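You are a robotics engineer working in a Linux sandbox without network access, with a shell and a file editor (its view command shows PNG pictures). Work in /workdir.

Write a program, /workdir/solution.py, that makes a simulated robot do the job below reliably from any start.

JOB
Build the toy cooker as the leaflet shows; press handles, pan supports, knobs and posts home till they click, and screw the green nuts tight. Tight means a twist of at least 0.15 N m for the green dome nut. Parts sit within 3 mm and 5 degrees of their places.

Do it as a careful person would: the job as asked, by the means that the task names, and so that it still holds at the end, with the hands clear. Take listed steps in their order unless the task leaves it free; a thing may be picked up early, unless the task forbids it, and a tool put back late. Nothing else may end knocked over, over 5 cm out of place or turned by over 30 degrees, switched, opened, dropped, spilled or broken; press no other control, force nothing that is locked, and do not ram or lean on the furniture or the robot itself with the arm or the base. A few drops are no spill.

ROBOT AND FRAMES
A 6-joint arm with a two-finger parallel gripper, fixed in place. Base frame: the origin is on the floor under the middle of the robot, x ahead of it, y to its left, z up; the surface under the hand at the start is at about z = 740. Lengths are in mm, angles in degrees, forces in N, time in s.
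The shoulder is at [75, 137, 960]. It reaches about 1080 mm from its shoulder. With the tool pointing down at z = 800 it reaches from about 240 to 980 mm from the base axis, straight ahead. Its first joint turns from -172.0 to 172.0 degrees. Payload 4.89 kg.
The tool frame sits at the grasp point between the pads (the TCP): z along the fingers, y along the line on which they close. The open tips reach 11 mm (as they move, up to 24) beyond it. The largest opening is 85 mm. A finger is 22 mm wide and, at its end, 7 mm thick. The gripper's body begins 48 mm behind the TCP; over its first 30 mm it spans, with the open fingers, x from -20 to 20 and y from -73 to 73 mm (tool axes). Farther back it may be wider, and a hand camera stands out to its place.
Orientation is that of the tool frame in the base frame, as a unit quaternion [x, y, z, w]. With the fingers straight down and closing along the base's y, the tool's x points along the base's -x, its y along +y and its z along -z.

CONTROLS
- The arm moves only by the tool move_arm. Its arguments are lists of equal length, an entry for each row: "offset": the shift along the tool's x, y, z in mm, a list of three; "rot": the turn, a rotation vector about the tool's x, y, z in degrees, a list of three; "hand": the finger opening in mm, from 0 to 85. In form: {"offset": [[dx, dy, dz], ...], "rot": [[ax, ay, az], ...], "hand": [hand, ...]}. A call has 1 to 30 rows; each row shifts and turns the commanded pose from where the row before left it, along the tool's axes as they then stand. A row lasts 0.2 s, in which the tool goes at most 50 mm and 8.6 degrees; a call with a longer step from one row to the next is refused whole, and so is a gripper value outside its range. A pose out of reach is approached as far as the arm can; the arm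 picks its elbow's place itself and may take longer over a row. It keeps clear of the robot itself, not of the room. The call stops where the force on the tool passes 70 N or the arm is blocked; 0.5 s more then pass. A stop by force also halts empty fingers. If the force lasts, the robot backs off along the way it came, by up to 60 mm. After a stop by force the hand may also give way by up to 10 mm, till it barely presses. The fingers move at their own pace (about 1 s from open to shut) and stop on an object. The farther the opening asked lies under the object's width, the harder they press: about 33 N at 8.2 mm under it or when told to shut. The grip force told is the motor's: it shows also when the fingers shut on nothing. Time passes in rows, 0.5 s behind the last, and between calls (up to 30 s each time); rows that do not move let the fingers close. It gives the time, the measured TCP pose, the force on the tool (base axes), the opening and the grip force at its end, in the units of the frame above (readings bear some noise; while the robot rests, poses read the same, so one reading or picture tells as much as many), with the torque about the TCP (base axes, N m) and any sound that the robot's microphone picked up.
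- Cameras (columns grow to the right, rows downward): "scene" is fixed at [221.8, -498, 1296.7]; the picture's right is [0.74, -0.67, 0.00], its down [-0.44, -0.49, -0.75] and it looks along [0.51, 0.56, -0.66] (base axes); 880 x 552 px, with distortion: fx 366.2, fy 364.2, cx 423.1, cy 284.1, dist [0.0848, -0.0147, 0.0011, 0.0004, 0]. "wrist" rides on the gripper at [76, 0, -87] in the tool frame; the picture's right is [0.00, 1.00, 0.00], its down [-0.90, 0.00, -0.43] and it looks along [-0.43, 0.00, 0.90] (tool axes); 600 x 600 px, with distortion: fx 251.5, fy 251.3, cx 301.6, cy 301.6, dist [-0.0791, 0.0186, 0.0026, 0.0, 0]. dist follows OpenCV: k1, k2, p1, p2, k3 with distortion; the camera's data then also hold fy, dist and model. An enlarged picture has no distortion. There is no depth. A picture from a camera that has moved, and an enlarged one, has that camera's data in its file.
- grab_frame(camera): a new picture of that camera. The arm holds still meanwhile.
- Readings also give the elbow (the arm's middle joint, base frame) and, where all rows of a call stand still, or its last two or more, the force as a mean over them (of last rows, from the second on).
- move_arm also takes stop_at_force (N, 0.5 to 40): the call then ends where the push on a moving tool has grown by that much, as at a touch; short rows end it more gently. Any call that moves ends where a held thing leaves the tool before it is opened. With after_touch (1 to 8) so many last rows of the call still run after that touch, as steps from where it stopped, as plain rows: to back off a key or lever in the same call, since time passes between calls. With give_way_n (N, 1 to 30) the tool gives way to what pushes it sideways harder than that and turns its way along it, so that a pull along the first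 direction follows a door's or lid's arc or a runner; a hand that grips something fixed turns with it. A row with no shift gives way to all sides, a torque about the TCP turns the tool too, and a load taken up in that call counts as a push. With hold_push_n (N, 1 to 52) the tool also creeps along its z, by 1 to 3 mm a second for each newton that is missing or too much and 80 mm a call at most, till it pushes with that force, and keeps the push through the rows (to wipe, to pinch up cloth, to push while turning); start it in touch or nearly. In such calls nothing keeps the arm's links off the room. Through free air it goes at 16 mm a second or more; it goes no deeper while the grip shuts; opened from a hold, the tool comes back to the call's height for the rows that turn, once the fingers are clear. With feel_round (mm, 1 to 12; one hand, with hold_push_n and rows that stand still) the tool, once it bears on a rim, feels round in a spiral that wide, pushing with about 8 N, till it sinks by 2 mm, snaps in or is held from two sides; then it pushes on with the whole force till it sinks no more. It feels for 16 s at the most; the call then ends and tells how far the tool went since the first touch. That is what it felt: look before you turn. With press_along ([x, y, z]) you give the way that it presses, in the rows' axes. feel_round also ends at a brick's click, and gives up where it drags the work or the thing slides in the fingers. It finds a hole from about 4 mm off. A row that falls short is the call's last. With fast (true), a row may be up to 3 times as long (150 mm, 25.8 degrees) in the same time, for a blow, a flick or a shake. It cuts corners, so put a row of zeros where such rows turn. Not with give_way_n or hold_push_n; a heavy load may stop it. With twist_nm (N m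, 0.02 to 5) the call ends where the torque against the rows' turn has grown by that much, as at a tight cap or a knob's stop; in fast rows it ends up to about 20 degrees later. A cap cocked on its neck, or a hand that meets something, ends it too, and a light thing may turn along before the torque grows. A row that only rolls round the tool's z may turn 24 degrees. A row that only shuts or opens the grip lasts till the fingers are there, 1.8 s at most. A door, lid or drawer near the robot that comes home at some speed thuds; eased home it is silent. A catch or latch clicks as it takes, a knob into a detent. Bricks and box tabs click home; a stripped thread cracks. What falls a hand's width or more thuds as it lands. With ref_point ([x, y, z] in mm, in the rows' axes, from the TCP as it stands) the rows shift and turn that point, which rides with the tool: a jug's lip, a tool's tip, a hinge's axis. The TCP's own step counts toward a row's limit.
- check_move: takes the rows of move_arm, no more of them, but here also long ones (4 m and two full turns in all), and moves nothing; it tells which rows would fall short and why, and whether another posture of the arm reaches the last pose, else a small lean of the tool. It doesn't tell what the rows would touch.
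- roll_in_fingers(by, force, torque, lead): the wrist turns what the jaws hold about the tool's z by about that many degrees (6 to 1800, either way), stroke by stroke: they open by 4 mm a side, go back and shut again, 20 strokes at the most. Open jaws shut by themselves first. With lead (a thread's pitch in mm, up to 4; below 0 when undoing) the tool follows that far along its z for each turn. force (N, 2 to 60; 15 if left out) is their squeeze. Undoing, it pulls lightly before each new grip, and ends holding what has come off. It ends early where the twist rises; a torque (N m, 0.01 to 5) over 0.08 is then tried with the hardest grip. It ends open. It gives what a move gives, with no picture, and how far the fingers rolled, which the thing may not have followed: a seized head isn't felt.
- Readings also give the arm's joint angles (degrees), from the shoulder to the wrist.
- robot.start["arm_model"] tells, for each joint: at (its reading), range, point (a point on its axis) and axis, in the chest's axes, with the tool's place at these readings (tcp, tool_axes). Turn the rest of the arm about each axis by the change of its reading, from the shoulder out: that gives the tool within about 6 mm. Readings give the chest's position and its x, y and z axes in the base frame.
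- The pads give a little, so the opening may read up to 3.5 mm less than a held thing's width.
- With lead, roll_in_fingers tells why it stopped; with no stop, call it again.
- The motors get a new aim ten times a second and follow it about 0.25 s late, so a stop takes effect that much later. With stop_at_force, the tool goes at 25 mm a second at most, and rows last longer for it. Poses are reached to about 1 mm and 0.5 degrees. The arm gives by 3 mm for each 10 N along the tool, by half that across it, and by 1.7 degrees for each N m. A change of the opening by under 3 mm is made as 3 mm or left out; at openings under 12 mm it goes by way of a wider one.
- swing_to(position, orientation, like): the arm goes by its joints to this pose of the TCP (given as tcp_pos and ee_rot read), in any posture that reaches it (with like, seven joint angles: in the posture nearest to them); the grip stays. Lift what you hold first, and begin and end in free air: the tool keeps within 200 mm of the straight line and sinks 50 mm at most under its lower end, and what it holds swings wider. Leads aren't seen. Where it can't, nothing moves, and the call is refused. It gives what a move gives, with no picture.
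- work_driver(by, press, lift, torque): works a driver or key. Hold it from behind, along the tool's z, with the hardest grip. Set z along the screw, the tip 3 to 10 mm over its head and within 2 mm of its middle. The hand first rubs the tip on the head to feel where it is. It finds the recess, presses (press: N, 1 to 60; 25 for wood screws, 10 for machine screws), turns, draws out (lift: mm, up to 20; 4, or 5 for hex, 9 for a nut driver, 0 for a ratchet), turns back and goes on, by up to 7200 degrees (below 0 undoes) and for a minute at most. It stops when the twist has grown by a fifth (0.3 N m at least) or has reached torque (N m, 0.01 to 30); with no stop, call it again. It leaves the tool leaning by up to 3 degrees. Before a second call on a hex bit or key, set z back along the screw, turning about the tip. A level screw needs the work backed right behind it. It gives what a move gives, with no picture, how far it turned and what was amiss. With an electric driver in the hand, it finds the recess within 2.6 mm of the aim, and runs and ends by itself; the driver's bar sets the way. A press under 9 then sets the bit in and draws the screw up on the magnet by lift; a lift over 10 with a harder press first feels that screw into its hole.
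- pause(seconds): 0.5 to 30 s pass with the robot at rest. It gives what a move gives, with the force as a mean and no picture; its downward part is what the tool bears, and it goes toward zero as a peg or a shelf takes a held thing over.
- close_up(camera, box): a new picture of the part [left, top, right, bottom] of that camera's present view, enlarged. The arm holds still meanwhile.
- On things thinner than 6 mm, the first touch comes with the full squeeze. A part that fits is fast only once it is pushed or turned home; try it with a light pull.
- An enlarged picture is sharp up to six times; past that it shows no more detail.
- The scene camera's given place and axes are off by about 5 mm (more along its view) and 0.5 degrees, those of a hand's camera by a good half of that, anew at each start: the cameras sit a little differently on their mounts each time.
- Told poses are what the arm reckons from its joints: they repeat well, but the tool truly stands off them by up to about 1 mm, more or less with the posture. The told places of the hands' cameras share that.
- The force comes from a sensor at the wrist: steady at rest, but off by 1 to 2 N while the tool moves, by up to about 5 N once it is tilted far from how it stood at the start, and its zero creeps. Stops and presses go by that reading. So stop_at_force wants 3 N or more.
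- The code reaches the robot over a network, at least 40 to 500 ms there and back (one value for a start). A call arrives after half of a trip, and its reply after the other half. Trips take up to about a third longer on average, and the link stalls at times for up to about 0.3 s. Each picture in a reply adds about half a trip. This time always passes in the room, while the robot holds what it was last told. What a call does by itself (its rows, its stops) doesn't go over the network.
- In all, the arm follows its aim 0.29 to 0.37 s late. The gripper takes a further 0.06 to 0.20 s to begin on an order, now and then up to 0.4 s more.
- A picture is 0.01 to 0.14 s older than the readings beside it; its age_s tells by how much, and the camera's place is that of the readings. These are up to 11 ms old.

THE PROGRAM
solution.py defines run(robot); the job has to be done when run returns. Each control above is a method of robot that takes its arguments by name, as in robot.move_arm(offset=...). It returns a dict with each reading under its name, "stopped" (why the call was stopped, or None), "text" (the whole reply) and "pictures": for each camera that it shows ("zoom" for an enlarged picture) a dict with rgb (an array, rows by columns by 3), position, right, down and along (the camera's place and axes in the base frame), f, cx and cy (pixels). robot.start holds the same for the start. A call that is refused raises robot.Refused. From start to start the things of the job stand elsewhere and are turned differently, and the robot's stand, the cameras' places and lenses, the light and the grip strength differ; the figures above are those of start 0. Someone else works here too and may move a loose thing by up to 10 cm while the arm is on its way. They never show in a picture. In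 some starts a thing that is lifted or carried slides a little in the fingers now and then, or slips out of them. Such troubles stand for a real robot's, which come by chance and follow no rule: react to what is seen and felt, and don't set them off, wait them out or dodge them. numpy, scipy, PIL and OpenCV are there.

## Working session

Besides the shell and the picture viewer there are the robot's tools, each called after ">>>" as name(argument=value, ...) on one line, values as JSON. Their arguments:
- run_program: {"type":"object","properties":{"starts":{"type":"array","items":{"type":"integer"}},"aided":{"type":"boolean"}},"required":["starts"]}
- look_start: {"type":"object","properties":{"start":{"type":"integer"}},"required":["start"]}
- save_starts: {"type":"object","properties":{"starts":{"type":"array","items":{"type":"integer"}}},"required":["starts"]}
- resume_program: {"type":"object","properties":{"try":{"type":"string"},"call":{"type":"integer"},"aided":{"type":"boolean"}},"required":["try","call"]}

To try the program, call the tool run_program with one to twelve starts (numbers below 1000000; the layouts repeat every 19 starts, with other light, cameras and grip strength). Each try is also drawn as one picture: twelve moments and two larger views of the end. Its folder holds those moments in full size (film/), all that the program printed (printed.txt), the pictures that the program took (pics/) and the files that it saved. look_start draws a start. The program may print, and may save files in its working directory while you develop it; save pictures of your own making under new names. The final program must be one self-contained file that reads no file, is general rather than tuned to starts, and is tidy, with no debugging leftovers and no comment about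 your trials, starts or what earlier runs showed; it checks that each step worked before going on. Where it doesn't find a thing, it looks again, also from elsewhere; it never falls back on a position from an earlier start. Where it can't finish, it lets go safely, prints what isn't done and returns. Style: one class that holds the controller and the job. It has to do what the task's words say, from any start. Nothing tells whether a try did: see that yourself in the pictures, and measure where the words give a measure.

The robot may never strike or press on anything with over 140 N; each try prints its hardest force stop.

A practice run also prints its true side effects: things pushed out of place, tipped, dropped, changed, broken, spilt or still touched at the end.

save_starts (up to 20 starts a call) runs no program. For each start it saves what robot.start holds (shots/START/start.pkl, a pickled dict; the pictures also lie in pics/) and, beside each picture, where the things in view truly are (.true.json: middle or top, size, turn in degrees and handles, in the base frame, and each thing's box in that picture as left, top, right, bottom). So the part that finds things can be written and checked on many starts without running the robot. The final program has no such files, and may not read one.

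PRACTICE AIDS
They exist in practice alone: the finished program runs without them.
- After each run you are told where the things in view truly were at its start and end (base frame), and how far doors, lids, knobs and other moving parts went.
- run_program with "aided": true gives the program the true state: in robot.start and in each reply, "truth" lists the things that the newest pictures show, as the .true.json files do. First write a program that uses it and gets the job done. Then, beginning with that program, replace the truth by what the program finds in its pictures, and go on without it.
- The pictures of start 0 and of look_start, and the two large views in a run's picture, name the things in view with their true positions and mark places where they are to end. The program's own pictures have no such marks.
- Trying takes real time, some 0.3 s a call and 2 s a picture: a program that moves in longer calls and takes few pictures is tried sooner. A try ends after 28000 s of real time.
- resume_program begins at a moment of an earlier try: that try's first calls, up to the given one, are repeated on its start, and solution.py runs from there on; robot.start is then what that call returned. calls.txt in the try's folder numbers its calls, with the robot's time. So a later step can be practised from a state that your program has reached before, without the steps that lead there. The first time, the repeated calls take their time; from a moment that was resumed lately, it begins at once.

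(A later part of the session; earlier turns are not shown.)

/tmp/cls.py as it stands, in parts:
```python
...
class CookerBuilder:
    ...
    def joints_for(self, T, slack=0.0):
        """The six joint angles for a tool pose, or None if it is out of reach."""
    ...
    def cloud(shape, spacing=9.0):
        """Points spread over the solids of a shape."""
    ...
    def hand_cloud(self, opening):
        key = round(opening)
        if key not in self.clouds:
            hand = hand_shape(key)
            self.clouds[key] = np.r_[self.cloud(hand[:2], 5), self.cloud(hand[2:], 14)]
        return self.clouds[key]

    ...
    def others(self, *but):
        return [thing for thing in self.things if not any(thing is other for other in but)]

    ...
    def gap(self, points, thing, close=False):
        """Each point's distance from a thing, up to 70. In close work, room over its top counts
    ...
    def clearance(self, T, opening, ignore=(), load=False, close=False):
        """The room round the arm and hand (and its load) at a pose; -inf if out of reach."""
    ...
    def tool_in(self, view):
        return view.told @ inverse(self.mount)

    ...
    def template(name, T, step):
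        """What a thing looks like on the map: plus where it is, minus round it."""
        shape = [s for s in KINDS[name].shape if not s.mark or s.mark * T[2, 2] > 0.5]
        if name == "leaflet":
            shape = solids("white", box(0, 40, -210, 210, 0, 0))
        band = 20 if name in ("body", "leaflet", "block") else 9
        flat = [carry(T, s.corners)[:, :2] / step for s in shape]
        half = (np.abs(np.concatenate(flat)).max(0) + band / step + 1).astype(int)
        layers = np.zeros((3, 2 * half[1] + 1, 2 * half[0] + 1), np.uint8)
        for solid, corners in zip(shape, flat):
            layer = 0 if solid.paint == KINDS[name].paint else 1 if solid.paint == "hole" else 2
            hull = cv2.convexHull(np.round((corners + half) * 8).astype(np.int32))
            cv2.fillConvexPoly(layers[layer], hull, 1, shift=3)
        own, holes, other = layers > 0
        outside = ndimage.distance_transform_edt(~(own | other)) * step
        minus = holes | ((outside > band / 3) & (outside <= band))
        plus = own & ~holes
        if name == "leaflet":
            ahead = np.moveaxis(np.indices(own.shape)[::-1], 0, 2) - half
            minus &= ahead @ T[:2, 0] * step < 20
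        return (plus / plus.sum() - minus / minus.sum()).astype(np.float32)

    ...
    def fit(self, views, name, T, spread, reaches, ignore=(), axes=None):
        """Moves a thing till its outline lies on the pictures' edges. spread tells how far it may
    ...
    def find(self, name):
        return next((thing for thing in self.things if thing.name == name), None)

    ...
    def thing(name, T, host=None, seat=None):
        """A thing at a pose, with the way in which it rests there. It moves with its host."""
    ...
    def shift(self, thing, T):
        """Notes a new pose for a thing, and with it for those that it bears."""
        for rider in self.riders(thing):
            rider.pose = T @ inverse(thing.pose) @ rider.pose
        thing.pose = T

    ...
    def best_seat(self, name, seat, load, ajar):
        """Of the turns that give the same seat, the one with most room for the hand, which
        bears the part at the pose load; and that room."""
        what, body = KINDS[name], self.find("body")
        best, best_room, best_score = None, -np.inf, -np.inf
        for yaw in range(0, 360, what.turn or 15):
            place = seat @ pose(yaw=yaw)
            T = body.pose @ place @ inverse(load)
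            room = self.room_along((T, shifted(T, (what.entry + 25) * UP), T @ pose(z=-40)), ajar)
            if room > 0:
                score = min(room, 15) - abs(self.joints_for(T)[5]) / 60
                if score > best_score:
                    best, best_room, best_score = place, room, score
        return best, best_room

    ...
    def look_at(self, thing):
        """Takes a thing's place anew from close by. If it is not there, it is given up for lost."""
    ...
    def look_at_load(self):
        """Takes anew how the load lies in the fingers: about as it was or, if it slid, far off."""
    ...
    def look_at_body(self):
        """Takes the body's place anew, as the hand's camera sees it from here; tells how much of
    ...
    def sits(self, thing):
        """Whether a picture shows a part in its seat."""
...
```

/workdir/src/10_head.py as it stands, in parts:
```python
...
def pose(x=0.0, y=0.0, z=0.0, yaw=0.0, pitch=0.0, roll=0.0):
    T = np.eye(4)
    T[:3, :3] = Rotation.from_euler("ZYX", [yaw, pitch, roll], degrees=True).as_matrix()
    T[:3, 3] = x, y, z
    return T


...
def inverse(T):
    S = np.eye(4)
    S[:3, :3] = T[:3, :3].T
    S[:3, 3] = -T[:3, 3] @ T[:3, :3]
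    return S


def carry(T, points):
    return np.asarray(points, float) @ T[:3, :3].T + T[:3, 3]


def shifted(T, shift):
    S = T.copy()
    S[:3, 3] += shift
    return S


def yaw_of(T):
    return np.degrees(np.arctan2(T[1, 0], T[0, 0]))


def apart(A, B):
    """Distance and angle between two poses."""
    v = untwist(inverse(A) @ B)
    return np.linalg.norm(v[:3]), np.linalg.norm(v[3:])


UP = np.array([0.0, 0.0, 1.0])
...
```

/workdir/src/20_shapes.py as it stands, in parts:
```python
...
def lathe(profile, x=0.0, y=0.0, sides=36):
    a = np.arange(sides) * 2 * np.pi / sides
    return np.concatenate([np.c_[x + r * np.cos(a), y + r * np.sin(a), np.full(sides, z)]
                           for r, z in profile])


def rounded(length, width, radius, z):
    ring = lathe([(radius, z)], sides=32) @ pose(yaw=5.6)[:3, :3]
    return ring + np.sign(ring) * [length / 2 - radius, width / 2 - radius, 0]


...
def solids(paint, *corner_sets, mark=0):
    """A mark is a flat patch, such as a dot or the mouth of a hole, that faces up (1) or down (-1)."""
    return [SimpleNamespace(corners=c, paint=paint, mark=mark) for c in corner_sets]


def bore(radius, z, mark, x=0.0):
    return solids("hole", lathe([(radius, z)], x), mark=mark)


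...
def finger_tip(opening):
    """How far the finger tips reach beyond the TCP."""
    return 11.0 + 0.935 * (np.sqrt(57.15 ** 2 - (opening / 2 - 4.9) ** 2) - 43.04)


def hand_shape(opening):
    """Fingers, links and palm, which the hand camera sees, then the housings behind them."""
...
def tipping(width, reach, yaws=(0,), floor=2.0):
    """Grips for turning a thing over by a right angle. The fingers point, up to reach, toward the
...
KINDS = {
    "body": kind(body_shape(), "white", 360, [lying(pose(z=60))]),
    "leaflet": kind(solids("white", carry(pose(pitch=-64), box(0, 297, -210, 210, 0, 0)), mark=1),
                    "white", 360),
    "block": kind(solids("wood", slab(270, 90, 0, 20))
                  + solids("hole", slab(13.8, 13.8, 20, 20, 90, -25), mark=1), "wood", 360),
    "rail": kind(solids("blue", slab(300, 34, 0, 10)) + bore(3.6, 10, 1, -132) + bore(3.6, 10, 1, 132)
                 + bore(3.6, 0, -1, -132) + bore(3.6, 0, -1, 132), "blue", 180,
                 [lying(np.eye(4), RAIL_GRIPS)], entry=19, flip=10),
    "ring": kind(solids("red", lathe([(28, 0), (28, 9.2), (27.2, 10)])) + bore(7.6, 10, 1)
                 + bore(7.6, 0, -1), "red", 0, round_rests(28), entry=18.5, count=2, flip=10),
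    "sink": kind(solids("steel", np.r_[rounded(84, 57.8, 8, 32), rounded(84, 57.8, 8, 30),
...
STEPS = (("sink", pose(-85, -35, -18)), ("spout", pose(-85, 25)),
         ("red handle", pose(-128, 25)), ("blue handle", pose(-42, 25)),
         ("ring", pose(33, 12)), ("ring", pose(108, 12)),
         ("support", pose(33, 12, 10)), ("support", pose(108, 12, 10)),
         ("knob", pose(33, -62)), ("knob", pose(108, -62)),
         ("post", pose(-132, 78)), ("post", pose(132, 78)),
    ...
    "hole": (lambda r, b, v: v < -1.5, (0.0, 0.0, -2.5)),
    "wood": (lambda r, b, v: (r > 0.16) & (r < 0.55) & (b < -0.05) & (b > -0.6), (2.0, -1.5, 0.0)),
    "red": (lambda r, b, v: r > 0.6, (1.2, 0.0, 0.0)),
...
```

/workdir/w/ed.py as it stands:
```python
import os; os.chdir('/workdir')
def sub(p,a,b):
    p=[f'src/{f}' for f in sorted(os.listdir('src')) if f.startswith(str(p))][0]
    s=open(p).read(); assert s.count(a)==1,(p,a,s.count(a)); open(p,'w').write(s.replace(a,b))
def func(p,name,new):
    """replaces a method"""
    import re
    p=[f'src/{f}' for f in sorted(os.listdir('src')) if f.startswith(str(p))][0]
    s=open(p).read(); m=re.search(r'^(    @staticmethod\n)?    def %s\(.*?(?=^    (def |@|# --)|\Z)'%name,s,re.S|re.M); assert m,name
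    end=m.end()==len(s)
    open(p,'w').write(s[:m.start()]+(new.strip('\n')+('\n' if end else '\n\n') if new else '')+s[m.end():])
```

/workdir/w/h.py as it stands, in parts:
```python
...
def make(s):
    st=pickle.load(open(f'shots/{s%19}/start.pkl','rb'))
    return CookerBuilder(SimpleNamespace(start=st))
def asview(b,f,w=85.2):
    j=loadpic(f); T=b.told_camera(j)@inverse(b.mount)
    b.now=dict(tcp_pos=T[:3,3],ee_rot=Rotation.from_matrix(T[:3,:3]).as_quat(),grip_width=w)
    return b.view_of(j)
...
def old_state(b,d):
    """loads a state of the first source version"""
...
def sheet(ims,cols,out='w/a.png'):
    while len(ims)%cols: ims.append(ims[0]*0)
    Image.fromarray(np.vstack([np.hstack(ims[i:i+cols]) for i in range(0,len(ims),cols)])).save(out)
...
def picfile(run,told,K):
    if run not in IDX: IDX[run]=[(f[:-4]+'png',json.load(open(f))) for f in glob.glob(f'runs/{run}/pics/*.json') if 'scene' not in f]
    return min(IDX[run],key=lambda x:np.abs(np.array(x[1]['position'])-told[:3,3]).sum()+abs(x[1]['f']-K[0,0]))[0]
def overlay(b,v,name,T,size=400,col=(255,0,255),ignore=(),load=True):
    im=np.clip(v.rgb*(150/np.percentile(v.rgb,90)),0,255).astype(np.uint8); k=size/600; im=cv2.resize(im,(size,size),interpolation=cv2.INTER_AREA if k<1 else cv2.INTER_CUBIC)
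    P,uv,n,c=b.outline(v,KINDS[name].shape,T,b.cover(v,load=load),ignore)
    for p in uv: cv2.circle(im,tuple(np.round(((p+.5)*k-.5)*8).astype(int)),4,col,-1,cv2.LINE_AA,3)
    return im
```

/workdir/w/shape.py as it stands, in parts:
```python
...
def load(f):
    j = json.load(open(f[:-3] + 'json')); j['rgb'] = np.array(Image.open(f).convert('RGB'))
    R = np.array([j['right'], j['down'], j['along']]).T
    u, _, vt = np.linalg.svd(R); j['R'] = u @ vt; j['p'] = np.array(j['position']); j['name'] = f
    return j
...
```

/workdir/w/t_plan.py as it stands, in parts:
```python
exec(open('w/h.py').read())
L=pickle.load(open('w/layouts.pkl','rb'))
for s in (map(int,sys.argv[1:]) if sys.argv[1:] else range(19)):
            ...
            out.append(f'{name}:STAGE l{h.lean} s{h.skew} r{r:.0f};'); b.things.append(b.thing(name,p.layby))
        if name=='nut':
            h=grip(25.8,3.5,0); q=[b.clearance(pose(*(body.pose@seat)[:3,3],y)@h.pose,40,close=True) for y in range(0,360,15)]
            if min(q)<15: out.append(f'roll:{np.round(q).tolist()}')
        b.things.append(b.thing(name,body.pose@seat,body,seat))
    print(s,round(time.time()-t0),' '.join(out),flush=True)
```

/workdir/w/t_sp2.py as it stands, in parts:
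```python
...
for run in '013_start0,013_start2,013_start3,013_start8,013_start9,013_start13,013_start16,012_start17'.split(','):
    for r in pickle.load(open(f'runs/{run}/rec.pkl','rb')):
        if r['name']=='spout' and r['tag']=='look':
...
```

```bash
cd /workdir && python3 - <<'EOF'
s=open('w/t_plan.py').read()
i=s.index("        if name=='nut':"); j=s.index("        b.things.append(b.thing(name,body.pose@seat")
open('w/t_plan.py','w').write(s[:i]+s[j:])
EOF
cat > /tmp/t.py <<'EOF'
exec(open('w/h.py').read())
L=pickle.load(open('w/layouts.pkl','rb'))
for s in range(19):
    b=make(s); old_state(b,L[s]); body=b.find('body')
    b.things=b.others(b.find('sink'))+[b.thing('sink',body.pose@STEPS[0][1],body,STEPS[0][1])]
    t=b.find('spout'); b.things=b.others(t)
    row=[]
    for rest in KINDS['spout'].rests:
      row.append('*' if rest is t.rest else ' ')
      for h in rest.holds[:5]:
        T=body.pose@STEPS[1][1]@inverse(inverse(h.pose)@rest.pose)
        row.append('%d:%.0f'%(h.lean,b.best_seat('spout',STEPS[1][1],inverse(h.pose)@rest.pose,h.ajar)[1] if b.joints_for(T) is not None else -99))
    print(s,body.pose[:2,3].round(),round(yaw_of(body.pose)),*row)
    if s==0:
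      for h in t.rest.holds[:5]:
        T=body.pose@STEPS[1][1]@inverse(inverse(h.pose)@t.rest.pose)
        print(h.lean,b.joints_for(T),[b.clearance(S,h.ajar,close=True) for S in (T,shifted(T,40*UP),T@pose(z=-40))], (inverse(body.pose)@T)[:3,2:].T)
        c=carry(T,b.hand_cloud(h.ajar)); print([(x.name,round(b.gap(c,x).min(),1)) for x in b.things if b.gap(c,x).min()<20])
EOF
python3 /tmp/t.py
```

```text
0 [678. -80.] -170   45:6 52:6 -45:6 -36:5 58:7 * 45:-99 52:-inf -45:-99 -36:-99 58:-inf
45 None [-inf, -inf, -inf] [[   0.75   -0.08   -0.65]
 [-103.06   26.9    28.56]]
[('body', np.float64(5.2)), ('leaflet', np.float64(16.0)), ('sink', np.float64(5.5))]
52 [-13.61  74.81  14.73  48.74 101.88 166.59] [np.float64(5.776567171802352), -inf, -inf] [[   0.67   -0.07   -0.74]
 [-101.83   26.77   29.6 ]]
[('body', np.float64(5.1)), ('sink', np.float64(5.8))]
-45 None [-inf, -inf, -inf] [[   0.75   -0.08   -0.65]
 [-103.06   26.9    28.56]]
[('body', np.float64(5.2)), ('sink', np.float64(5.3))]
-36 None [-inf, -inf, -inf] [[   0.85   -0.09   -0.53]
 [-104.07   27.     26.73]]
[('body', np.float64(5.2)), ('leaflet', np.float64(14.7)), ('sink', np.float64(4.4))]
58 [-14.04  65.42  32.49  63.12 100.67 165.08] [np.float64(6.982753384098967), np.float64(52.921295579964315), -inf] [[   0.59   -0.06   -0.81]
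 [-100.47   26.63   30.21]]
[('body', np.float64(5.1)), ('sink', np.float64(5.8))]
1 [659.  30.] 61   45:6 52:6 -45:6 -36:5 58:7 * 45:6 52:6 -45:7 -36:5 58:7
2 [590.  19.] -90   45:6 52:6 -45:6 -36:5 58:7 * 45:6 52:6 -45:7 -36:5 58:7
3 [720. -47.] -87   45:6 52:6 -45:6 -36:5 58:7 * 45:6 52:6 -45:7 -36:5 58:7
4 [704.  18.] -91   45:6 52:6 -45:6 -36:5 58:7 * 45:6 52:6 -45:7 -36:5 58:7
5 [660. -29.] 18   45:6 52:6 -45:6 -36:5 58:7 * 45:6 52:6 -45:7 -36:5 58:7
6 [598.  53.] -91   45:6 52:6 -45:6 -36:5 58:7 * 45:6 52:6 -45:7 -36:5 58:7
7 [ 610. -154.] 106   45:6 52:6 -45:6 -36:5 58:7 * 45:-inf 52:3 -45:7 -36:2 58:7
8 [ 773. -158.] -8   45:6 52:6 -45:6 -36:-inf 58:7 * 45:6 52:6 -45:-99 -36:-99 58:7
9 [762.  53.] -90   45:6 52:6 -45:6 -36:5 58:7 * 45:6 52:6 -45:7 -36:5 58:7
10 [ 720. -106.] -98   45:6 52:6 -45:6 -36:5 58:7 * 45:6 52:6 -45:7 -36:5 58:7
11 [715. -17.] -89   45:6 52:6 -45:6 -36:5 58:7 * 45:6 52:6 -45:7 -36:5 58:7
12 [687. -45.] -85   45:6 52:6 -45:6 -36:5 58:7 * 45:6 52:6 -45:7 -36:5 58:7
13 [ 561. -157.] 153   45:6 52:6 -45:6 -36:5 58:7 * 45:-99 52:-99 -45:7 -36:-inf 58:-99
14 [729.  61.] -87   45:6 52:6 -45:6 -36:5 58:7 * 45:6 52:6 -45:7 -36:5 58:7
15 [ 609. -151.] -107   45:6 52:6 -45:6 -36:5 58:7 * 45:6 52:6 -45:7 -36:5 58:7
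16 [753.  15.] 12   45:6 52:6 -45:6 -36:5 58:7 * 45:6 52:6 -45:7 -36:5 58:7
17 [ 714. -100.] -90   45:6 52:6 -45:6 -36:5 58:7 * 45:6 52:6 -45:7 -36:5 58:7
18 [ 667. -104.] -91   45:6 52:6 -45:6 -36:5 58:7 * 45:6 52:6 -45:7 -36:5 58:7
```

```bash
cd /workdir && cat > /tmp/t.py <<'EOF'
exec(open('w/h.py').read())
from scipy.spatial import cKDTree
b=make(0); what=KINDS['spout']
quarter=np.linspace(0,np.pi/2,12)
path=np.array([(0,-13.3*(1-np.cos(a)),40.5+13.3*np.sin(a)) for a in quarter]+[(0,y,53.8) for y in np.linspace(-13,-26,8)]+[(0,-26.3-8*np.sin(a),45.8+8*np.cos(a)) for a in quarter]+[(0,-34.3,z) for z in np.linspace(45,39,5)])
for rest in what.rests:
  for h in list(rest.holds[:6])+tipping(18.6,0)+tipping(18.6,-10):
    T=inverse(rest.pose)@h.pose; out=[]
    for w in (18.6,25,h.ajar):
        c=carry(T,b.cloud(hand_shape(w),1.5)); out.append(cKDTree(c).query(path)[0].min()-5)
    tip=finger_tip(17); pad=carry(T,[[-11,0,tip],[11,0,tip]])
    print(h.lean,np.round(out,1),'pad corners (x,z)',pad[:,[0,2]].round(1).tolist())
EOF
python3 /tmp/t.py; grep -n "===== 1 " -A22 runs/013_start0/log.txt | cut -c1-170
```

```text
45 [8.7 9.9 7.9] pad corners (x,z) [[-7.2, 21.2], [7.1, 4.5]]
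52 [7.9 8.9 6.9] pad corners (x,z) [[-7.4, 19.1], [8.8, 4.4]]
-45 [8.6 9.9 7.9] pad corners (x,z) [[7.1, 4.5], [-7.2, 21.2]]
-36 [ 9.3 10.8  8.6] pad corners (x,z) [[4.5, 4.7], [-7.1, 23.4]]
58 [7.  7.9 5.8] pad corners (x,z) [[-7.5, 17.3], [10.1, 4.3]]
0 [11.3 12.8 10.3] pad corners (x,z) [[-8.4, 5.6], [-6.8, 27.6]]
45 [11.4 12.2 10.6] pad corners (x,z) [[-7.6, 16.2], [6.7, -0.5]]
52 [10.1 11.1  9.4] pad corners (x,z) [[-7.7, 14.2], [8.5, -0.6]]
-45 [11.3 12.2 10.6] pad corners (x,z) [[6.7, -0.5], [-7.6, 16.2]]
-36 [12.5 13.4 11.8] pad corners (x,z) [[4.1, -0.3], [-7.4, 18.4]]
58 [ 8.9 10.   8.2] pad corners (x,z) [[-7.9, 12.3], [9.8, -0.7]]
45 [6.3 8.3 5.7] pad corners (x,z) [[-6.9, 26.1], [7.4, 9.5]]
52 [6.  7.7 5.1] pad corners (x,z) [[-7.0, 24.1], [9.2, 9.4]]
-45 [6.3 8.3 5.7] pad corners (x,z) [[7.4, 9.5], [-6.9, 26.1]]
-36 [6.5 8.9 6.1] pad corners (x,z) [[4.8, 9.7], [-6.7, 28.4]]
58 [5.6 6.9 4.3] pad corners (x,z) [[-7.1, 22.3], [10.5, 9.3]]
45 [8.7 9.9 7.9] pad corners (x,z) [[7.2, 21.2], [-7.1, 4.5]]
52 [7.9 8.9 6.9] pad corners (x,z) [[7.4, 19.1], [-8.8, 4.4]]
-45 [8.6 9.9 7.9] pad corners (x,z) [[-7.1, 4.5], [7.2, 21.2]]
-36 [ 9.3 10.8  8.6] pad corners (x,z) [[-4.5, 4.7], [7.1, 23.4]]
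58 [7.  7.9 5.8] pad corners (x,z) [[7.5, 17.3], [-10.1, 4.3]]
0 [11.3 12.8 10.3] pad corners (x,z) [[8.4, 5.6], [6.8, 27.6]]
45 [11.4 12.2 10.6] pad corners (x,z) [[7.6, 16.2], [-6.7, -0.5]]
52 [10.1 11.1  9.4] pad corners (x,z) [[7.7, 14.2], [-8.5, -0.6]]
-45 [11.3 12.2 10.6] pad corners (x,z) [[-6.7, -0.5], [7.6, 16.2]]
-36 [12.5 13.4 11.8] pad corners (x,z) [[-4.1, -0.3], [7.4, 18.4]]
58 [ 8.9 10.   8.2] pad corners (x,z) [[7.9, 12.3], [-9.8, -0.7]]
45 [6.3 8.3 5.7] pad corners (x,z) [[6.9, 26.1], [-7.4, 9.5]]
52 [6.  7.7 5.1] pad corners (x,z) [[7.0, 24.1], [-9.2, 9.4]]
-45 [6.3 8.3 5.7] pad corners (x,z) [[-7.4, 9.5], [6.9, 26.1]]
-36 [6.5 8.9 6.1] pad corners (x,z) [[-4.8, 9.7], [6.7, 28.4]]
58 [5.6 6.9 4.3] pad corners (x,z) [[7.1, 22.3], [-10.5, 9.3]]
31:[42 92] ===== 1 spout
32-[45 101] look spout [ 2.13 -0.02  0.    0.   -0.    1.57] share 0.59
33-[49 110] grip spout lean 58 off [0.02 0.   0.27] width 19.2 force 30.0 [-0.7, 0.5, -0.2]
34-[50 112] lifted 19.2 None [0.1, 1.0, -0.9]
35-[52 118] load spout [-0.76  0.84 -0.17 -1.31 -0.24  0.53] share 0.31
36-[53 118] body [0.18 0.46 0.23 0.   0.   0.05] share 0.84
37-[54 121] above off [-0.05  0.24 17.1   0.14  0.26  0.04] F [-1.3, 0.3, 1.3] w 19.2 clicks 0 
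38-[55 122] down off [ 0.42  0.36 10.93  0.12  0.15  0.04] F [-0.6, -0.2, 0.8] w 19.2 clicks 0 stopped in row 5: the force on the tool changed by
39-[56 127] felt off [ 0.5   1.27 -0.1   0.33 -0.13  0.  ] F [-1.9, -0.2, 2.8] w 19.2 clicks 0 stopped in row 4: it sank and bears again, or is h
40-[57 129] pressed off [ 0.43  1.16 -0.16  0.35 -0.25 -0.11] F [-2.4, 0.4, 8.2] w 19.2 clicks 0 
41-[58 130] eased off [ 0.55  1.26  0.03  0.32 -0.24  0.  ] F [-1.3, 0.5, 1.4] w 19.2 clicks 0 
42-[61 135] ===== 2 red handle
43-[64 144] look red handle [-0.09 -0.14  0.    0.    0.    0.  ] share 1.00
44-[68 152] grip red handle lean 0 off [-0.27  0.    0.73] width 24.0 force 29.5 [-0.5, 1.0, 1.2]
45-[69 155] lifted 24.0 None [-0.3, 0.6, -0.4]
46-[71 160] load red handle [-0.63  0.64  0.68 -0.04 -0.25 -0.04] share 0.99
47-[72 160] body [-0.68  0.4   0.09  0.    0.   -0.11] share 0.91
48-[73 162] above off [ 0.   -0.15 13.42  0.12  0.01  0.27] F [-0.4, 0.9, 0.2] w 24.0 clicks 0 
49-[74 164] down off [-0.4   0.1   0.32  0.11  0.17  0.27] F [0.3, 0.5, 1.6] w 24.0 clicks 0 stopped in row 6: the force on the tool changed by
50-[75 166] pressed off [ 0.28 -0.49 -1.78 -0.12 -0.08  0.27] F [-1.5, 0.1, 12.4] w 24.0 clicks 0 
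51-[76 168] eased off [ 0.09 -0.1  -1.68  0.04 -0.07  0.27] F [-1.0, 0.6, 3.3] w 24.0 clicks 0 
52-[83 181] top press 20 -0.872808420288834 [-5.2, 2.8, 20.0] 1
53-[85 184] ===== 3 blue handle
```

```bash
cd /workdir && cat > /tmp/t.py <<'EOF'
exec(open('w/h.py').read())
L=pickle.load(open('w/layouts.pkl','rb'))
b=make(0); old_state(b,L[0]); body=b.find('body'); t=b.find('spout'); print(b.joint_range.tolist(), b.upper_arm,b.forearm)
for h in t.rest.holds[1],t.rest.holds[4]:
    T=body.pose@STEPS[1][1]@inverse(inverse(h.pose)@t.rest.pose)
    for d in (0,10,20,30,35,40): print(h.lean,d,b.joints_for(T@pose(z=-d)),b.joints_for(T@pose(z=-d),12))
EOF
python3 /tmp/t.py
```

```text
[[-166.0, 166.0], [-91.0, 108.0], [12.0, 160.0], [-62.0, 269.0], [25.0, 155.0], [-171.0, 171.0]] 425.00056697685284 391.9612847606239
52 0 [-13.61  74.81  14.73  48.74 101.88 166.59] [-13.61  74.81  14.73  48.74 101.88 166.59]
52 10 None [-13.47  81.43   0.    40.61 101.79 166.69]
52 20 None [-13.34  80.99   0.    40.15 101.7  166.79]
52 30 None [-13.21  80.56   0.    39.7  101.62 166.89]
52 35 None [-13.15  80.34   0.    39.47 101.58 166.94]
52 40 None None
58 0 [-14.04  65.42  32.49  63.12 100.67 165.08] [-14.04  65.42  32.49  63.12 100.67 165.08]
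58 10 [-13.91  66.73  28.69  60.6  100.6  165.18] [-13.91  66.73  28.69  60.6  100.6  165.18]
58 20 [-13.79  68.34  24.27  57.77 100.53 165.29] [-13.79  68.34  24.27  57.77 100.53 165.29]
58 30 [-13.67  70.47  18.81  54.42 100.46 165.39] [-13.67  70.47  18.81  54.42 100.46 165.39]
58 35 [-13.61  71.88  15.35  52.36 100.43 165.44] [-13.61  71.88  15.35  52.36 100.43 165.44]
58 40 None [-13.55  73.81  10.82  49.76 100.39 165.48]
```

```bash
cd /workdir && python3 - <<'EOF'
exec(open('/workdir/w/ed.py').read())
sub(60,'T @ pose(z=-40)), ajar)','T @ pose(z=-28)), ajar)')
EOF
cat > w/t_old.py <<'EOF'
exec(open('w/h.py').read())
import collections,re
R=collections.defaultdict(list)
for run in sys.argv[1:]:
    b=make(0); states=sorted(int(re.findall(r'_(\d+).pkl',f)[0]) for f in glob.glob(f'runs/{run}/state_*.pkl')); held=None
    for r in pickle.load(open(f'runs/{run}/rec.pkl','rb')):
        if r['tag']=='trouble': continue
        old_state(b,pickle.load(open(f'runs/{run}/state_{max(n for n in states if n<=r["call"])}.pkl','rb')))
        b.mounts=[r['mount']]*20; name=r['name']
        if r['tag']=='body': b.held=held; b.things=b.others(min((t for t in b.things if t.name==held.name and t.seat is None),key=lambda t:apart(t.pose,last)[0],default=None)); b.shift(b.find('body'),r['before'])
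        v=asview(b,picfile(run,r['told'],r['K']),r['opening']); b.close_view=lambda *a: v; b.wide_view=lambda: v
        msg=[]; b.debug=lambda *a: msg.append(a)
        if r['tag']=='look':
            t=min((t for t in b.things if t.name==name and t.seat is None),key=lambda t:apart(t.pose,r['before'])[0],default=None); b.things=b.others(t); t=b.thing(name,r['before']); b.things.append(t); last=r['before']
            try: b.look_at(t)
            except Setback: pass
            R['look',name].append(msg[0][-1][-4:])
        if r['tag']=='load':
            b.held=held=SimpleNamespace(name=name,pose=inverse(b.tool_in(v))@r['before'],hold=SimpleNamespace(width=r['opening'])); v.load=held
            b.look_at_load(); (d,s,w),(d2,s2,w2)=msg[0][2:]; R['load',name].append(f'{s:.2f}'+(f'!{s2:.2f}{d2[[0,2,4]].round(1)}' if s2>s+.08 and w2>w else '')+(f'{d[[0,2,4]].round(1)}' if abs(d[[0,2,4]]).max()>1.2 else ''))
        if r['tag']=='body': R['body',held.name].append(f'{b.look_at_body():.2f}')
        if r['tag']=='built':
            t=b.thing(name,r['before']); b.things.append(t); b.sits(t); R['sits',name].append(msg[0][-1][-4:]+(str(msg[0][2].round(1)) if msg[0][2].max()>1.5 or msg[0][2].min()<-1.5 else ''))
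for k in sorted(R): print(*k,':',*R[k])
EOF
time python3 w/t_old.py 013_start{0,2,3,8,9,13,15,16}
```

```text
body blue handle : 0.98 0.99 0.99 0.98 0.99 0.90
body knob : 0.88 0.40 0.90 0.84 0.69 0.66 0.99 1.00 0.89 0.72 0.99 0.52
body nut : 0.93 0.98 0.94 0.97 0.05 0.95 0.86 1.00 0.94 0.57
body panel : 0.85 0.86 0.87 0.77 0.98
body post : 0.99 0.95 0.05 0.97 0.59 0.95 0.96 0.88 0.99 0.95
body rail : 0.77 0.84 0.85 0.83 0.99
body red handle : 0.79 0.79 0.93 0.68 0.77 0.87
body ring : 0.97 0.58 1.00 1.00 0.99 0.97 0.99 0.99 0.99 0.96 0.96 0.94
body sink : 0.91 0.38 0.40 0.39 0.90 0.89 0.00 0.79
body spout : 0.96 0.98 0.87 0.52 0.97 0.90
body support : 0.97 0.55 0.99 1.00 0.99 0.72 0.95 0.95 0.98 0.95 0.96 0.57
load blue handle : 0.87 0.96 0.83 0.85 0.93 0.98 0.93
load knob : 0.95 0.98 0.85 0.92 0.81 0.84 0.94 0.89 0.99 0.93 0.81 0.95 0.95
load nut : 0.77 0.61 0.73!0.88[ 0.3 -0.5 -5.7] 0.87 0.78[-1.7 -2.1  0.6] 0.62[ 0.1  0.1 -1.2] 0.65 0.92 0.92[-1.7 -1.   0.4] 0.69 0.77
load panel : 0.78 0.88 0.96 0.97 0.78
load post : 0.39 0.39 0.93 0.41 0.91 0.41[0.9 0.  2.1] 0.25!0.55[-1.3  5.1  0.2] 0.47 0.71 0.91
load rail : 0.98 0.02!0.54[0.9 1.4 0.4] 0.90!0.99[-0.4  0.5 -1.1] 0.52 0.53 0.52 0.19!0.56[ 1.3  0.6 -0. ]
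load red handle : 0.96 0.94 0.99 0.99 0.93 0.91
load ring : 0.79 0.77 0.78 0.81 0.81 0.78 0.85 0.77 0.82 0.80 0.80 0.78
load sink : 0.39!0.57[ 2.3  2.4 -4.3][ 0.   0.7 -1.6] 0.76[0.7 1.1 1.3] 0.70[0.6 1.1 1.3] 0.35 0.38!0.59[ 2.3  2.  -4.5][ 1.4  0.1 -0.3] 0.43!0.63[ 1.9  4.3 -8.4] 0.49 0.63 0.47!0.56[-0.8  3.7 -3. ]
load spout : 0.39!0.51[-0.4 -6.4 -2.1][-1.5 -0.6 -0.6] 0.71!0.88[-1.6 -0.3  2.5] 0.68 0.67[-2.3 -0.9 -0.8] 0.60!0.70[ 4.8 -3.2  1.8][ 0.5  0.9 -3.2] 0.60[-1.7 -0.4 -1.3] 0.73[-1.6 -0.5 -1.7] 0.68 0.71!0.93[ 3.1 -4.3 -0.5][ 0.7 -0.5 -2.9]
load support : 0.57 0.57 0.64 0.62 0.61 0.59 0.59 0.61 0.99 0.52 0.53 0.59 0.99 0.58
look blue handle : 1.00 1.00 1.00 0.99 1.00 1.00 1.00
look knob : 1.00 0.99 0.96 0.98 1.00 1.00 0.99 1.00 0.98 1.00 1.00 1.00 0.97
look nut : 0.94 0.96 0.92 1.00 0.92 0.98 0.99 1.00 0.92 0.88 1.00
look panel : 0.91 0.97 0.97 0.97 0.97 0.97
look post : 0.67 0.72 0.69 0.96 0.70 0.94 0.66 0.71 0.66 0.85
look rail : 0.99 0.91 0.99 0.91 0.91 1.00 0.91
look red handle : 1.00 1.00 1.00 1.00 1.00 1.00
look ring : 0.98 0.99 0.98 1.00 0.98 0.99 0.99 0.98 0.98 0.99 1.00 1.00
look sink : 0.57 0.91 0.62 0.30 0.62 0.56 0.62 0.54 0.78
look spout : 0.74 0.88 0.57 0.79 0.77 0.95 0.85 0.64 0.54 0.72
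look support : 0.78 0.70 0.94 0.89 0.96 0.97 0.95 0.97 0.97 0.88 0.91 0.86 0.98 0.79
sits blue handle : 0.98 0.97 0.97 0.94 0.96 0.97
sits knob : 0.00 0.00 0.00 0.00 0.00 0.00 0.00 0.00 0.00 0.00 0.00
sits panel : 0.29 0.96 0.00 0.94 0.94
sits post : 0.68 0.99 0.95[ 2.  -2.2  0.8] 0.57 0.98 0.98 0.62 0.86 0.92 0.95
sits rail : 0.00 0.00 0.99 0.00 0.95
sits red handle : 0.97 0.87 0.81 1.00 0.83 1.00
sits ring : 1.00 0.99 0.99 1.00 1.00 0.91 0.99 0.99 0.95 0.99 1.00 0.99
sits sink : 0.82 0.93 0.93 0.60 0.90 0.94 0.88
sits spout : 0.22 0.86 0.74 0.85 0.48 0.00
sits support : 0.93 0.70 0.90 0.72 0.94 0.69 0.58 0.33 0.43 0.78 0.80 0.68
real	0m40.828s
user	0m39.346s
sys	0m1.584s
```

```bash
cd /workdir && cat > w/t_old2.py <<'EOF'
# overlays of new fits on old records: tag name runs...
exec(open('w/h.py').read())
import re
tag,want,size,cols=sys.argv[1],sys.argv[2].split(','),int(sys.argv[3]),int(sys.argv[4]); ims=[]; maxshare=float(sys.argv[5])
for run in sys.argv[6:]:
    b=make(0); states=sorted(int(re.findall(r'_(\d+).pkl',f)[0]) for f in glob.glob(f'runs/{run}/state_*.pkl')); held=None
    for r in pickle.load(open(f'runs/{run}/rec.pkl','rb')):
        if r['tag']=='trouble': continue
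        name=r['name']
        if r['tag']=='load': held=SimpleNamespace(name=name,pose=inverse(r['told']@inverse(r['mount']))@r['before'],hold=SimpleNamespace(width=r['opening']))
        if r['tag']!=tag or not(name in want or want==['all']): continue
        old_state(b,pickle.load(open(f'runs/{run}/state_{max(n for n in states if n<r["call"])}.pkl','rb')))
        b.mounts=[r['mount']]*20; b.held=held if tag in('load','body') else None
        if tag=='body': b.shift(b.find('body'),r['before'])
        v=asview(b,picfile(run,r['told'],r['K']),r['opening']); b.close_view=lambda *a: v; b.wide_view=lambda: v
        msg=[]; b.debug=lambda *a: msg.append(a); res=[]; b.record=lambda *a: res.append(a[-1]); t=None
        if tag=='look':
            b.things=b.others(min((t for t in b.things if t.name==name and t.seat is None),key=lambda t:apart(t.pose,r['before'])[0],default=None)); t=b.thing(name,r['before']); t.examined=True; b.look_at(t)
        if tag=='load': b.look_at_load(); sh=msg[0][2][1]
        if tag=='body': b.look_at_body(); t=b.find('body')
        if tag=='built': t=b.thing(name,r['before']); b.sits(t)
        if tag!='load': sh=float(msg[0][-1][-4:])
        if sh>maxshare: continue
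        im=overlay(b,v,name,res[0],size,ignore=[t],load=tag!='load'); cv2.putText(im,f"{run[4:]} {r['call']} {sh:.2f}",(4,16),0,.5,(0,255,255),1); ims.append(im)
print(len(ims)); sheet(ims[:cols*(1500//size)],cols)
EOF
python3 w/t_old2.py load sink,rail,spout 450 4 0.62 013_start{0,2,3,8,9,13,15,16}
```

```text
14
```

View /workdir/w/a.png

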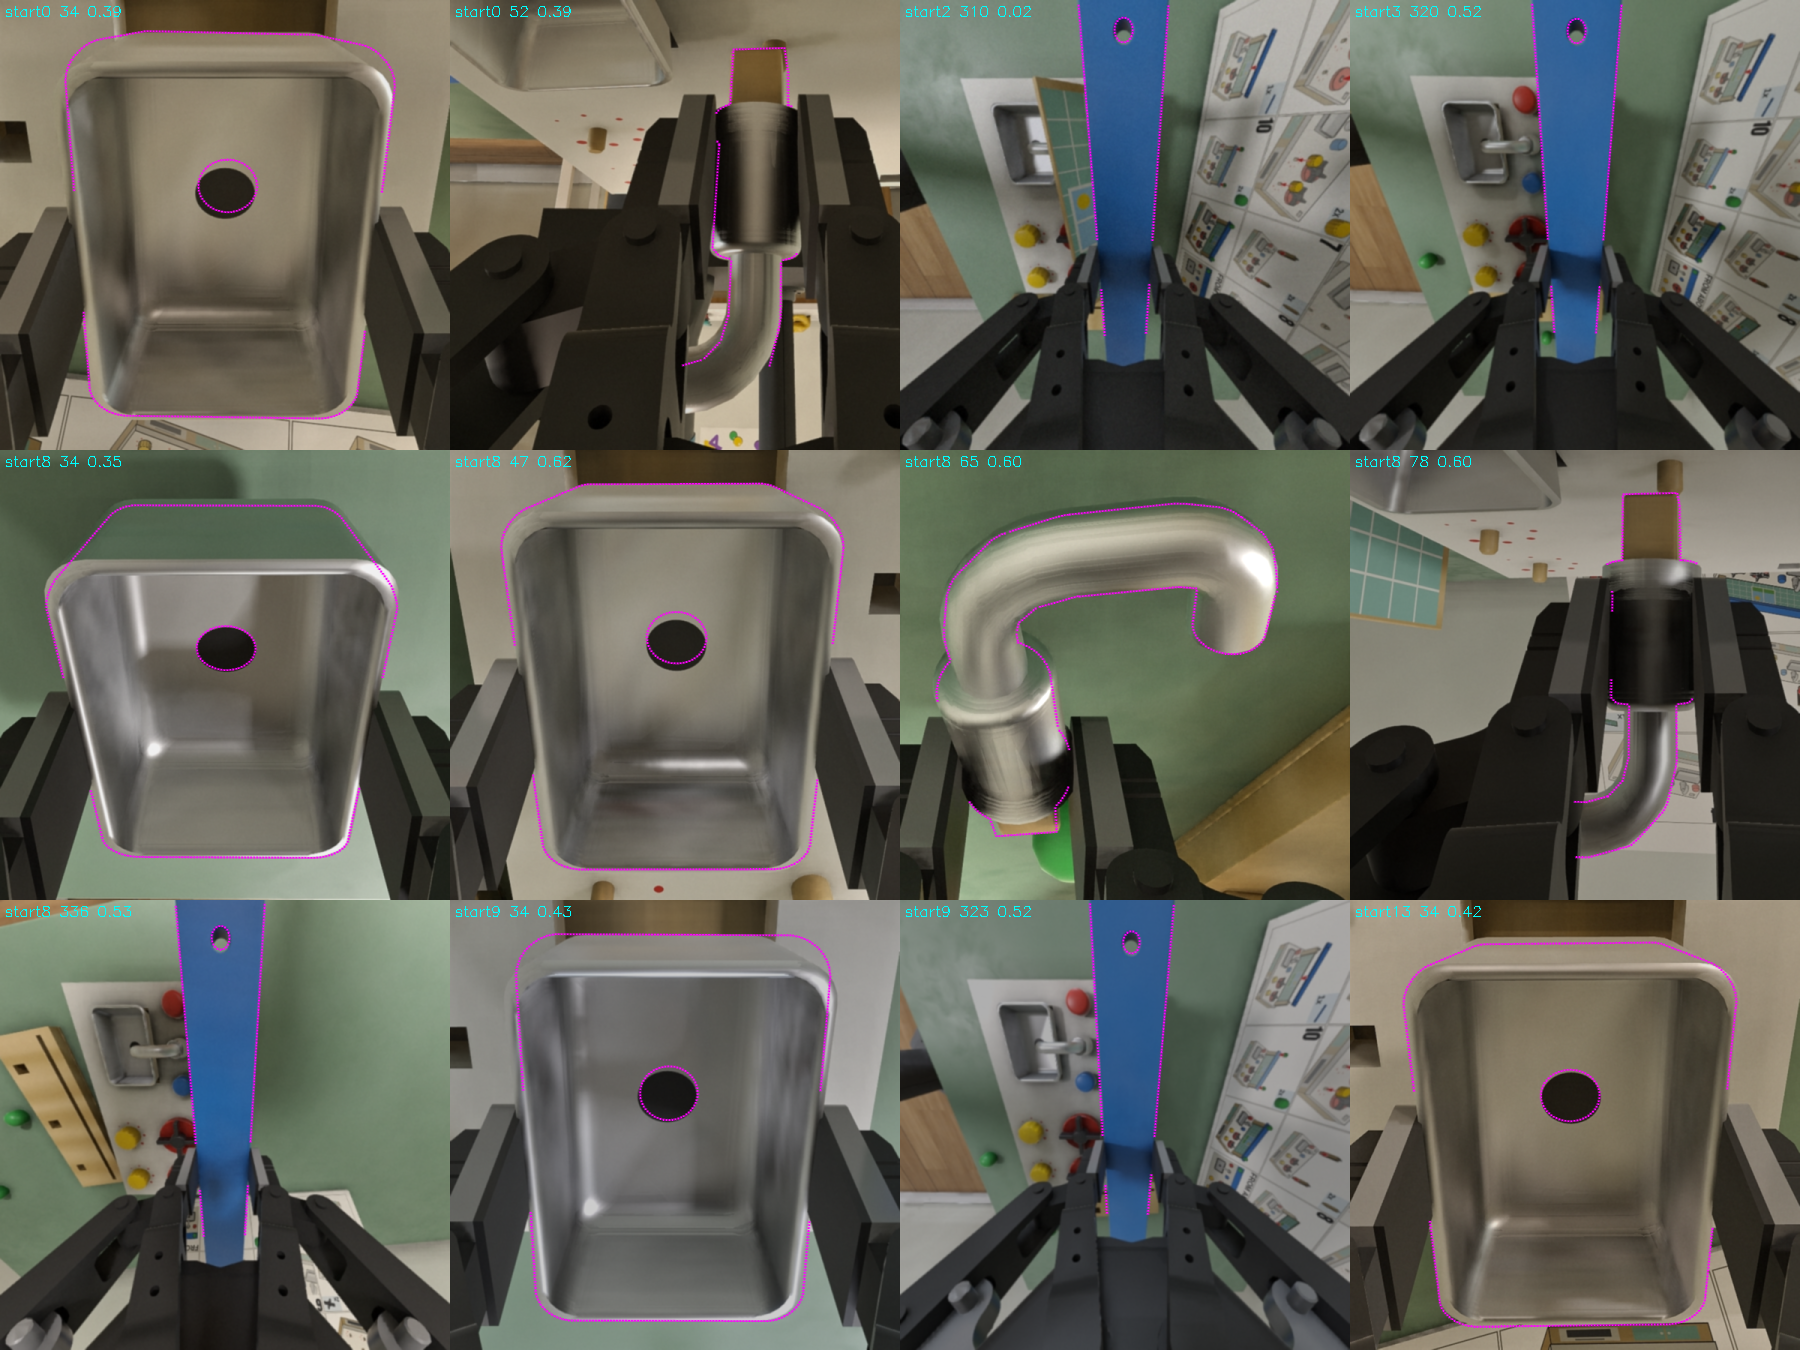

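```bash
cd /workdir && python3 - <<'EOF'
exec(open('/workdir/w/ed.py').read())
sub(20,'''def bore(radius, z, mark, x=0.0):
    return solids("hole", lathe([(radius, z)], x), mark=mark)
''','''def bore(radius, z, mark):
    return solids("hole", lathe([(radius, z)]), mark=mark)


def through(radius, height, x=0.0):
    return (solids("any", lathe([(radius, height)], x), mark=1)
            + solids("any", lathe([(radius, 0)], x), mark=-1))
''')
sub(20,''' + bore(3.6, 10, 1, -132) + bore(3.6, 10, 1, 132)
                 + bore(3.6, 0, -1, -132) + bore(3.6, 0, -1, 132), "blue", 180,
                 [lying''',''' + through(3.6, 10, -132) + through(3.6, 10, 132),
                 "blue", 180, [lying''')
sub(20,''' + bore(7.6, 10, 1)
                 + bore(7.6, 0, -1), "red", 0,''',''' + through(7.6, 10),
                 "red", 0,''')
sub(20,'''    "wood": (lambda''','''    "any": (lambda r, b, v: np.isfinite(v), (0.0, 0.0, -1.0)),
    "wood": (lambda''')
sub(40,'1 if solid.paint == "hole" else 2','1 if solid.paint in ("hole", "any") else 2')
EOF
cat > /tmp/t.py <<'EOF'
exec(open('w/h.py').read())
import re
D=[]
for s in (0,2,3,8,9,13,15,16):
    run=f'013_start{s}'
    for r in pickle.load(open(f'runs/{run}/rec.pkl','rb')):
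        if r['name']=='sink' and r['tag'] in('load','look'):
            b=make(0); old_state(b,pickle.load(open(f'runs/{run}/state_24.pkl','rb'))); b.mounts=[r['mount']]*20; b.things=[]
            v=asview(b,picfile(run,r['told'],r['K']),r['opening']); D.append((b,v,r))
def score(p):
    L,W,R,rb,zd,TL,TW,TR,lip=p
    KINDS['sink'].shape=solids("steel", np.r_[rounded(TL, TW, TR, 32), rounded(TL, TW, TR, 32-lip), rounded(L, W, R, 0)]) + bore(rb, zd, 1)
    out=[]
    for b,v,r in D:
        if r['tag']=='load': f=b.fit([v],'sink',r['before'],[1.5,1,1,.7,1.5,1.5],(3,1.5,.7),axes=b.tool_in(v)@pose(z=14))
        else: f=b.fit([v],'sink',r['after'],[4,4,0,0,0,5],(2.5,1.2,.8))
        out.append(f.share)
    return np.mean(out),out
p=np.array([73,52,8,7,3,84,57.8,8,2.]); best=score(p)[0]; print(best)
for step in (1.5,.7):
  for i in range(9):
    for sg in (1,-1):
        while True:
            q=p.copy(); q[i]+=sg*step*[1,1,1,.25,1,.4,.4,1,1][i]; sc=score(q)[0]
            if sc>best+.003: p,best=q,sc
            else: break
  print(p,best,np.round(score(p)[1],2),flush=True)
EOF
time python3 /tmp/t.py; python3 w/t_old2.py body all 450 4 0.56 013_start{0,2,3,8,9,13,15,16}
```

```text
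10Traceback (most recent call last):
  File "/tmp/t.py", line 8, in <module>
    b=make(0); old_state(b,pickle.load(open(f'runs/{run}/state_24.pkl','rb'))); b.mounts=[r['mount']]*20; b.things=[]
                                       ~~~~^^^^^^^^^^^^^^^^^^^^^^^^^^^^^^^^^
FileNotFoundError: [Errno 2] No such file or directory: 'runs/013_start9/state_24.pkl'

real	0m1.148s
user	0m1.149s
sys	0m0.184s
```

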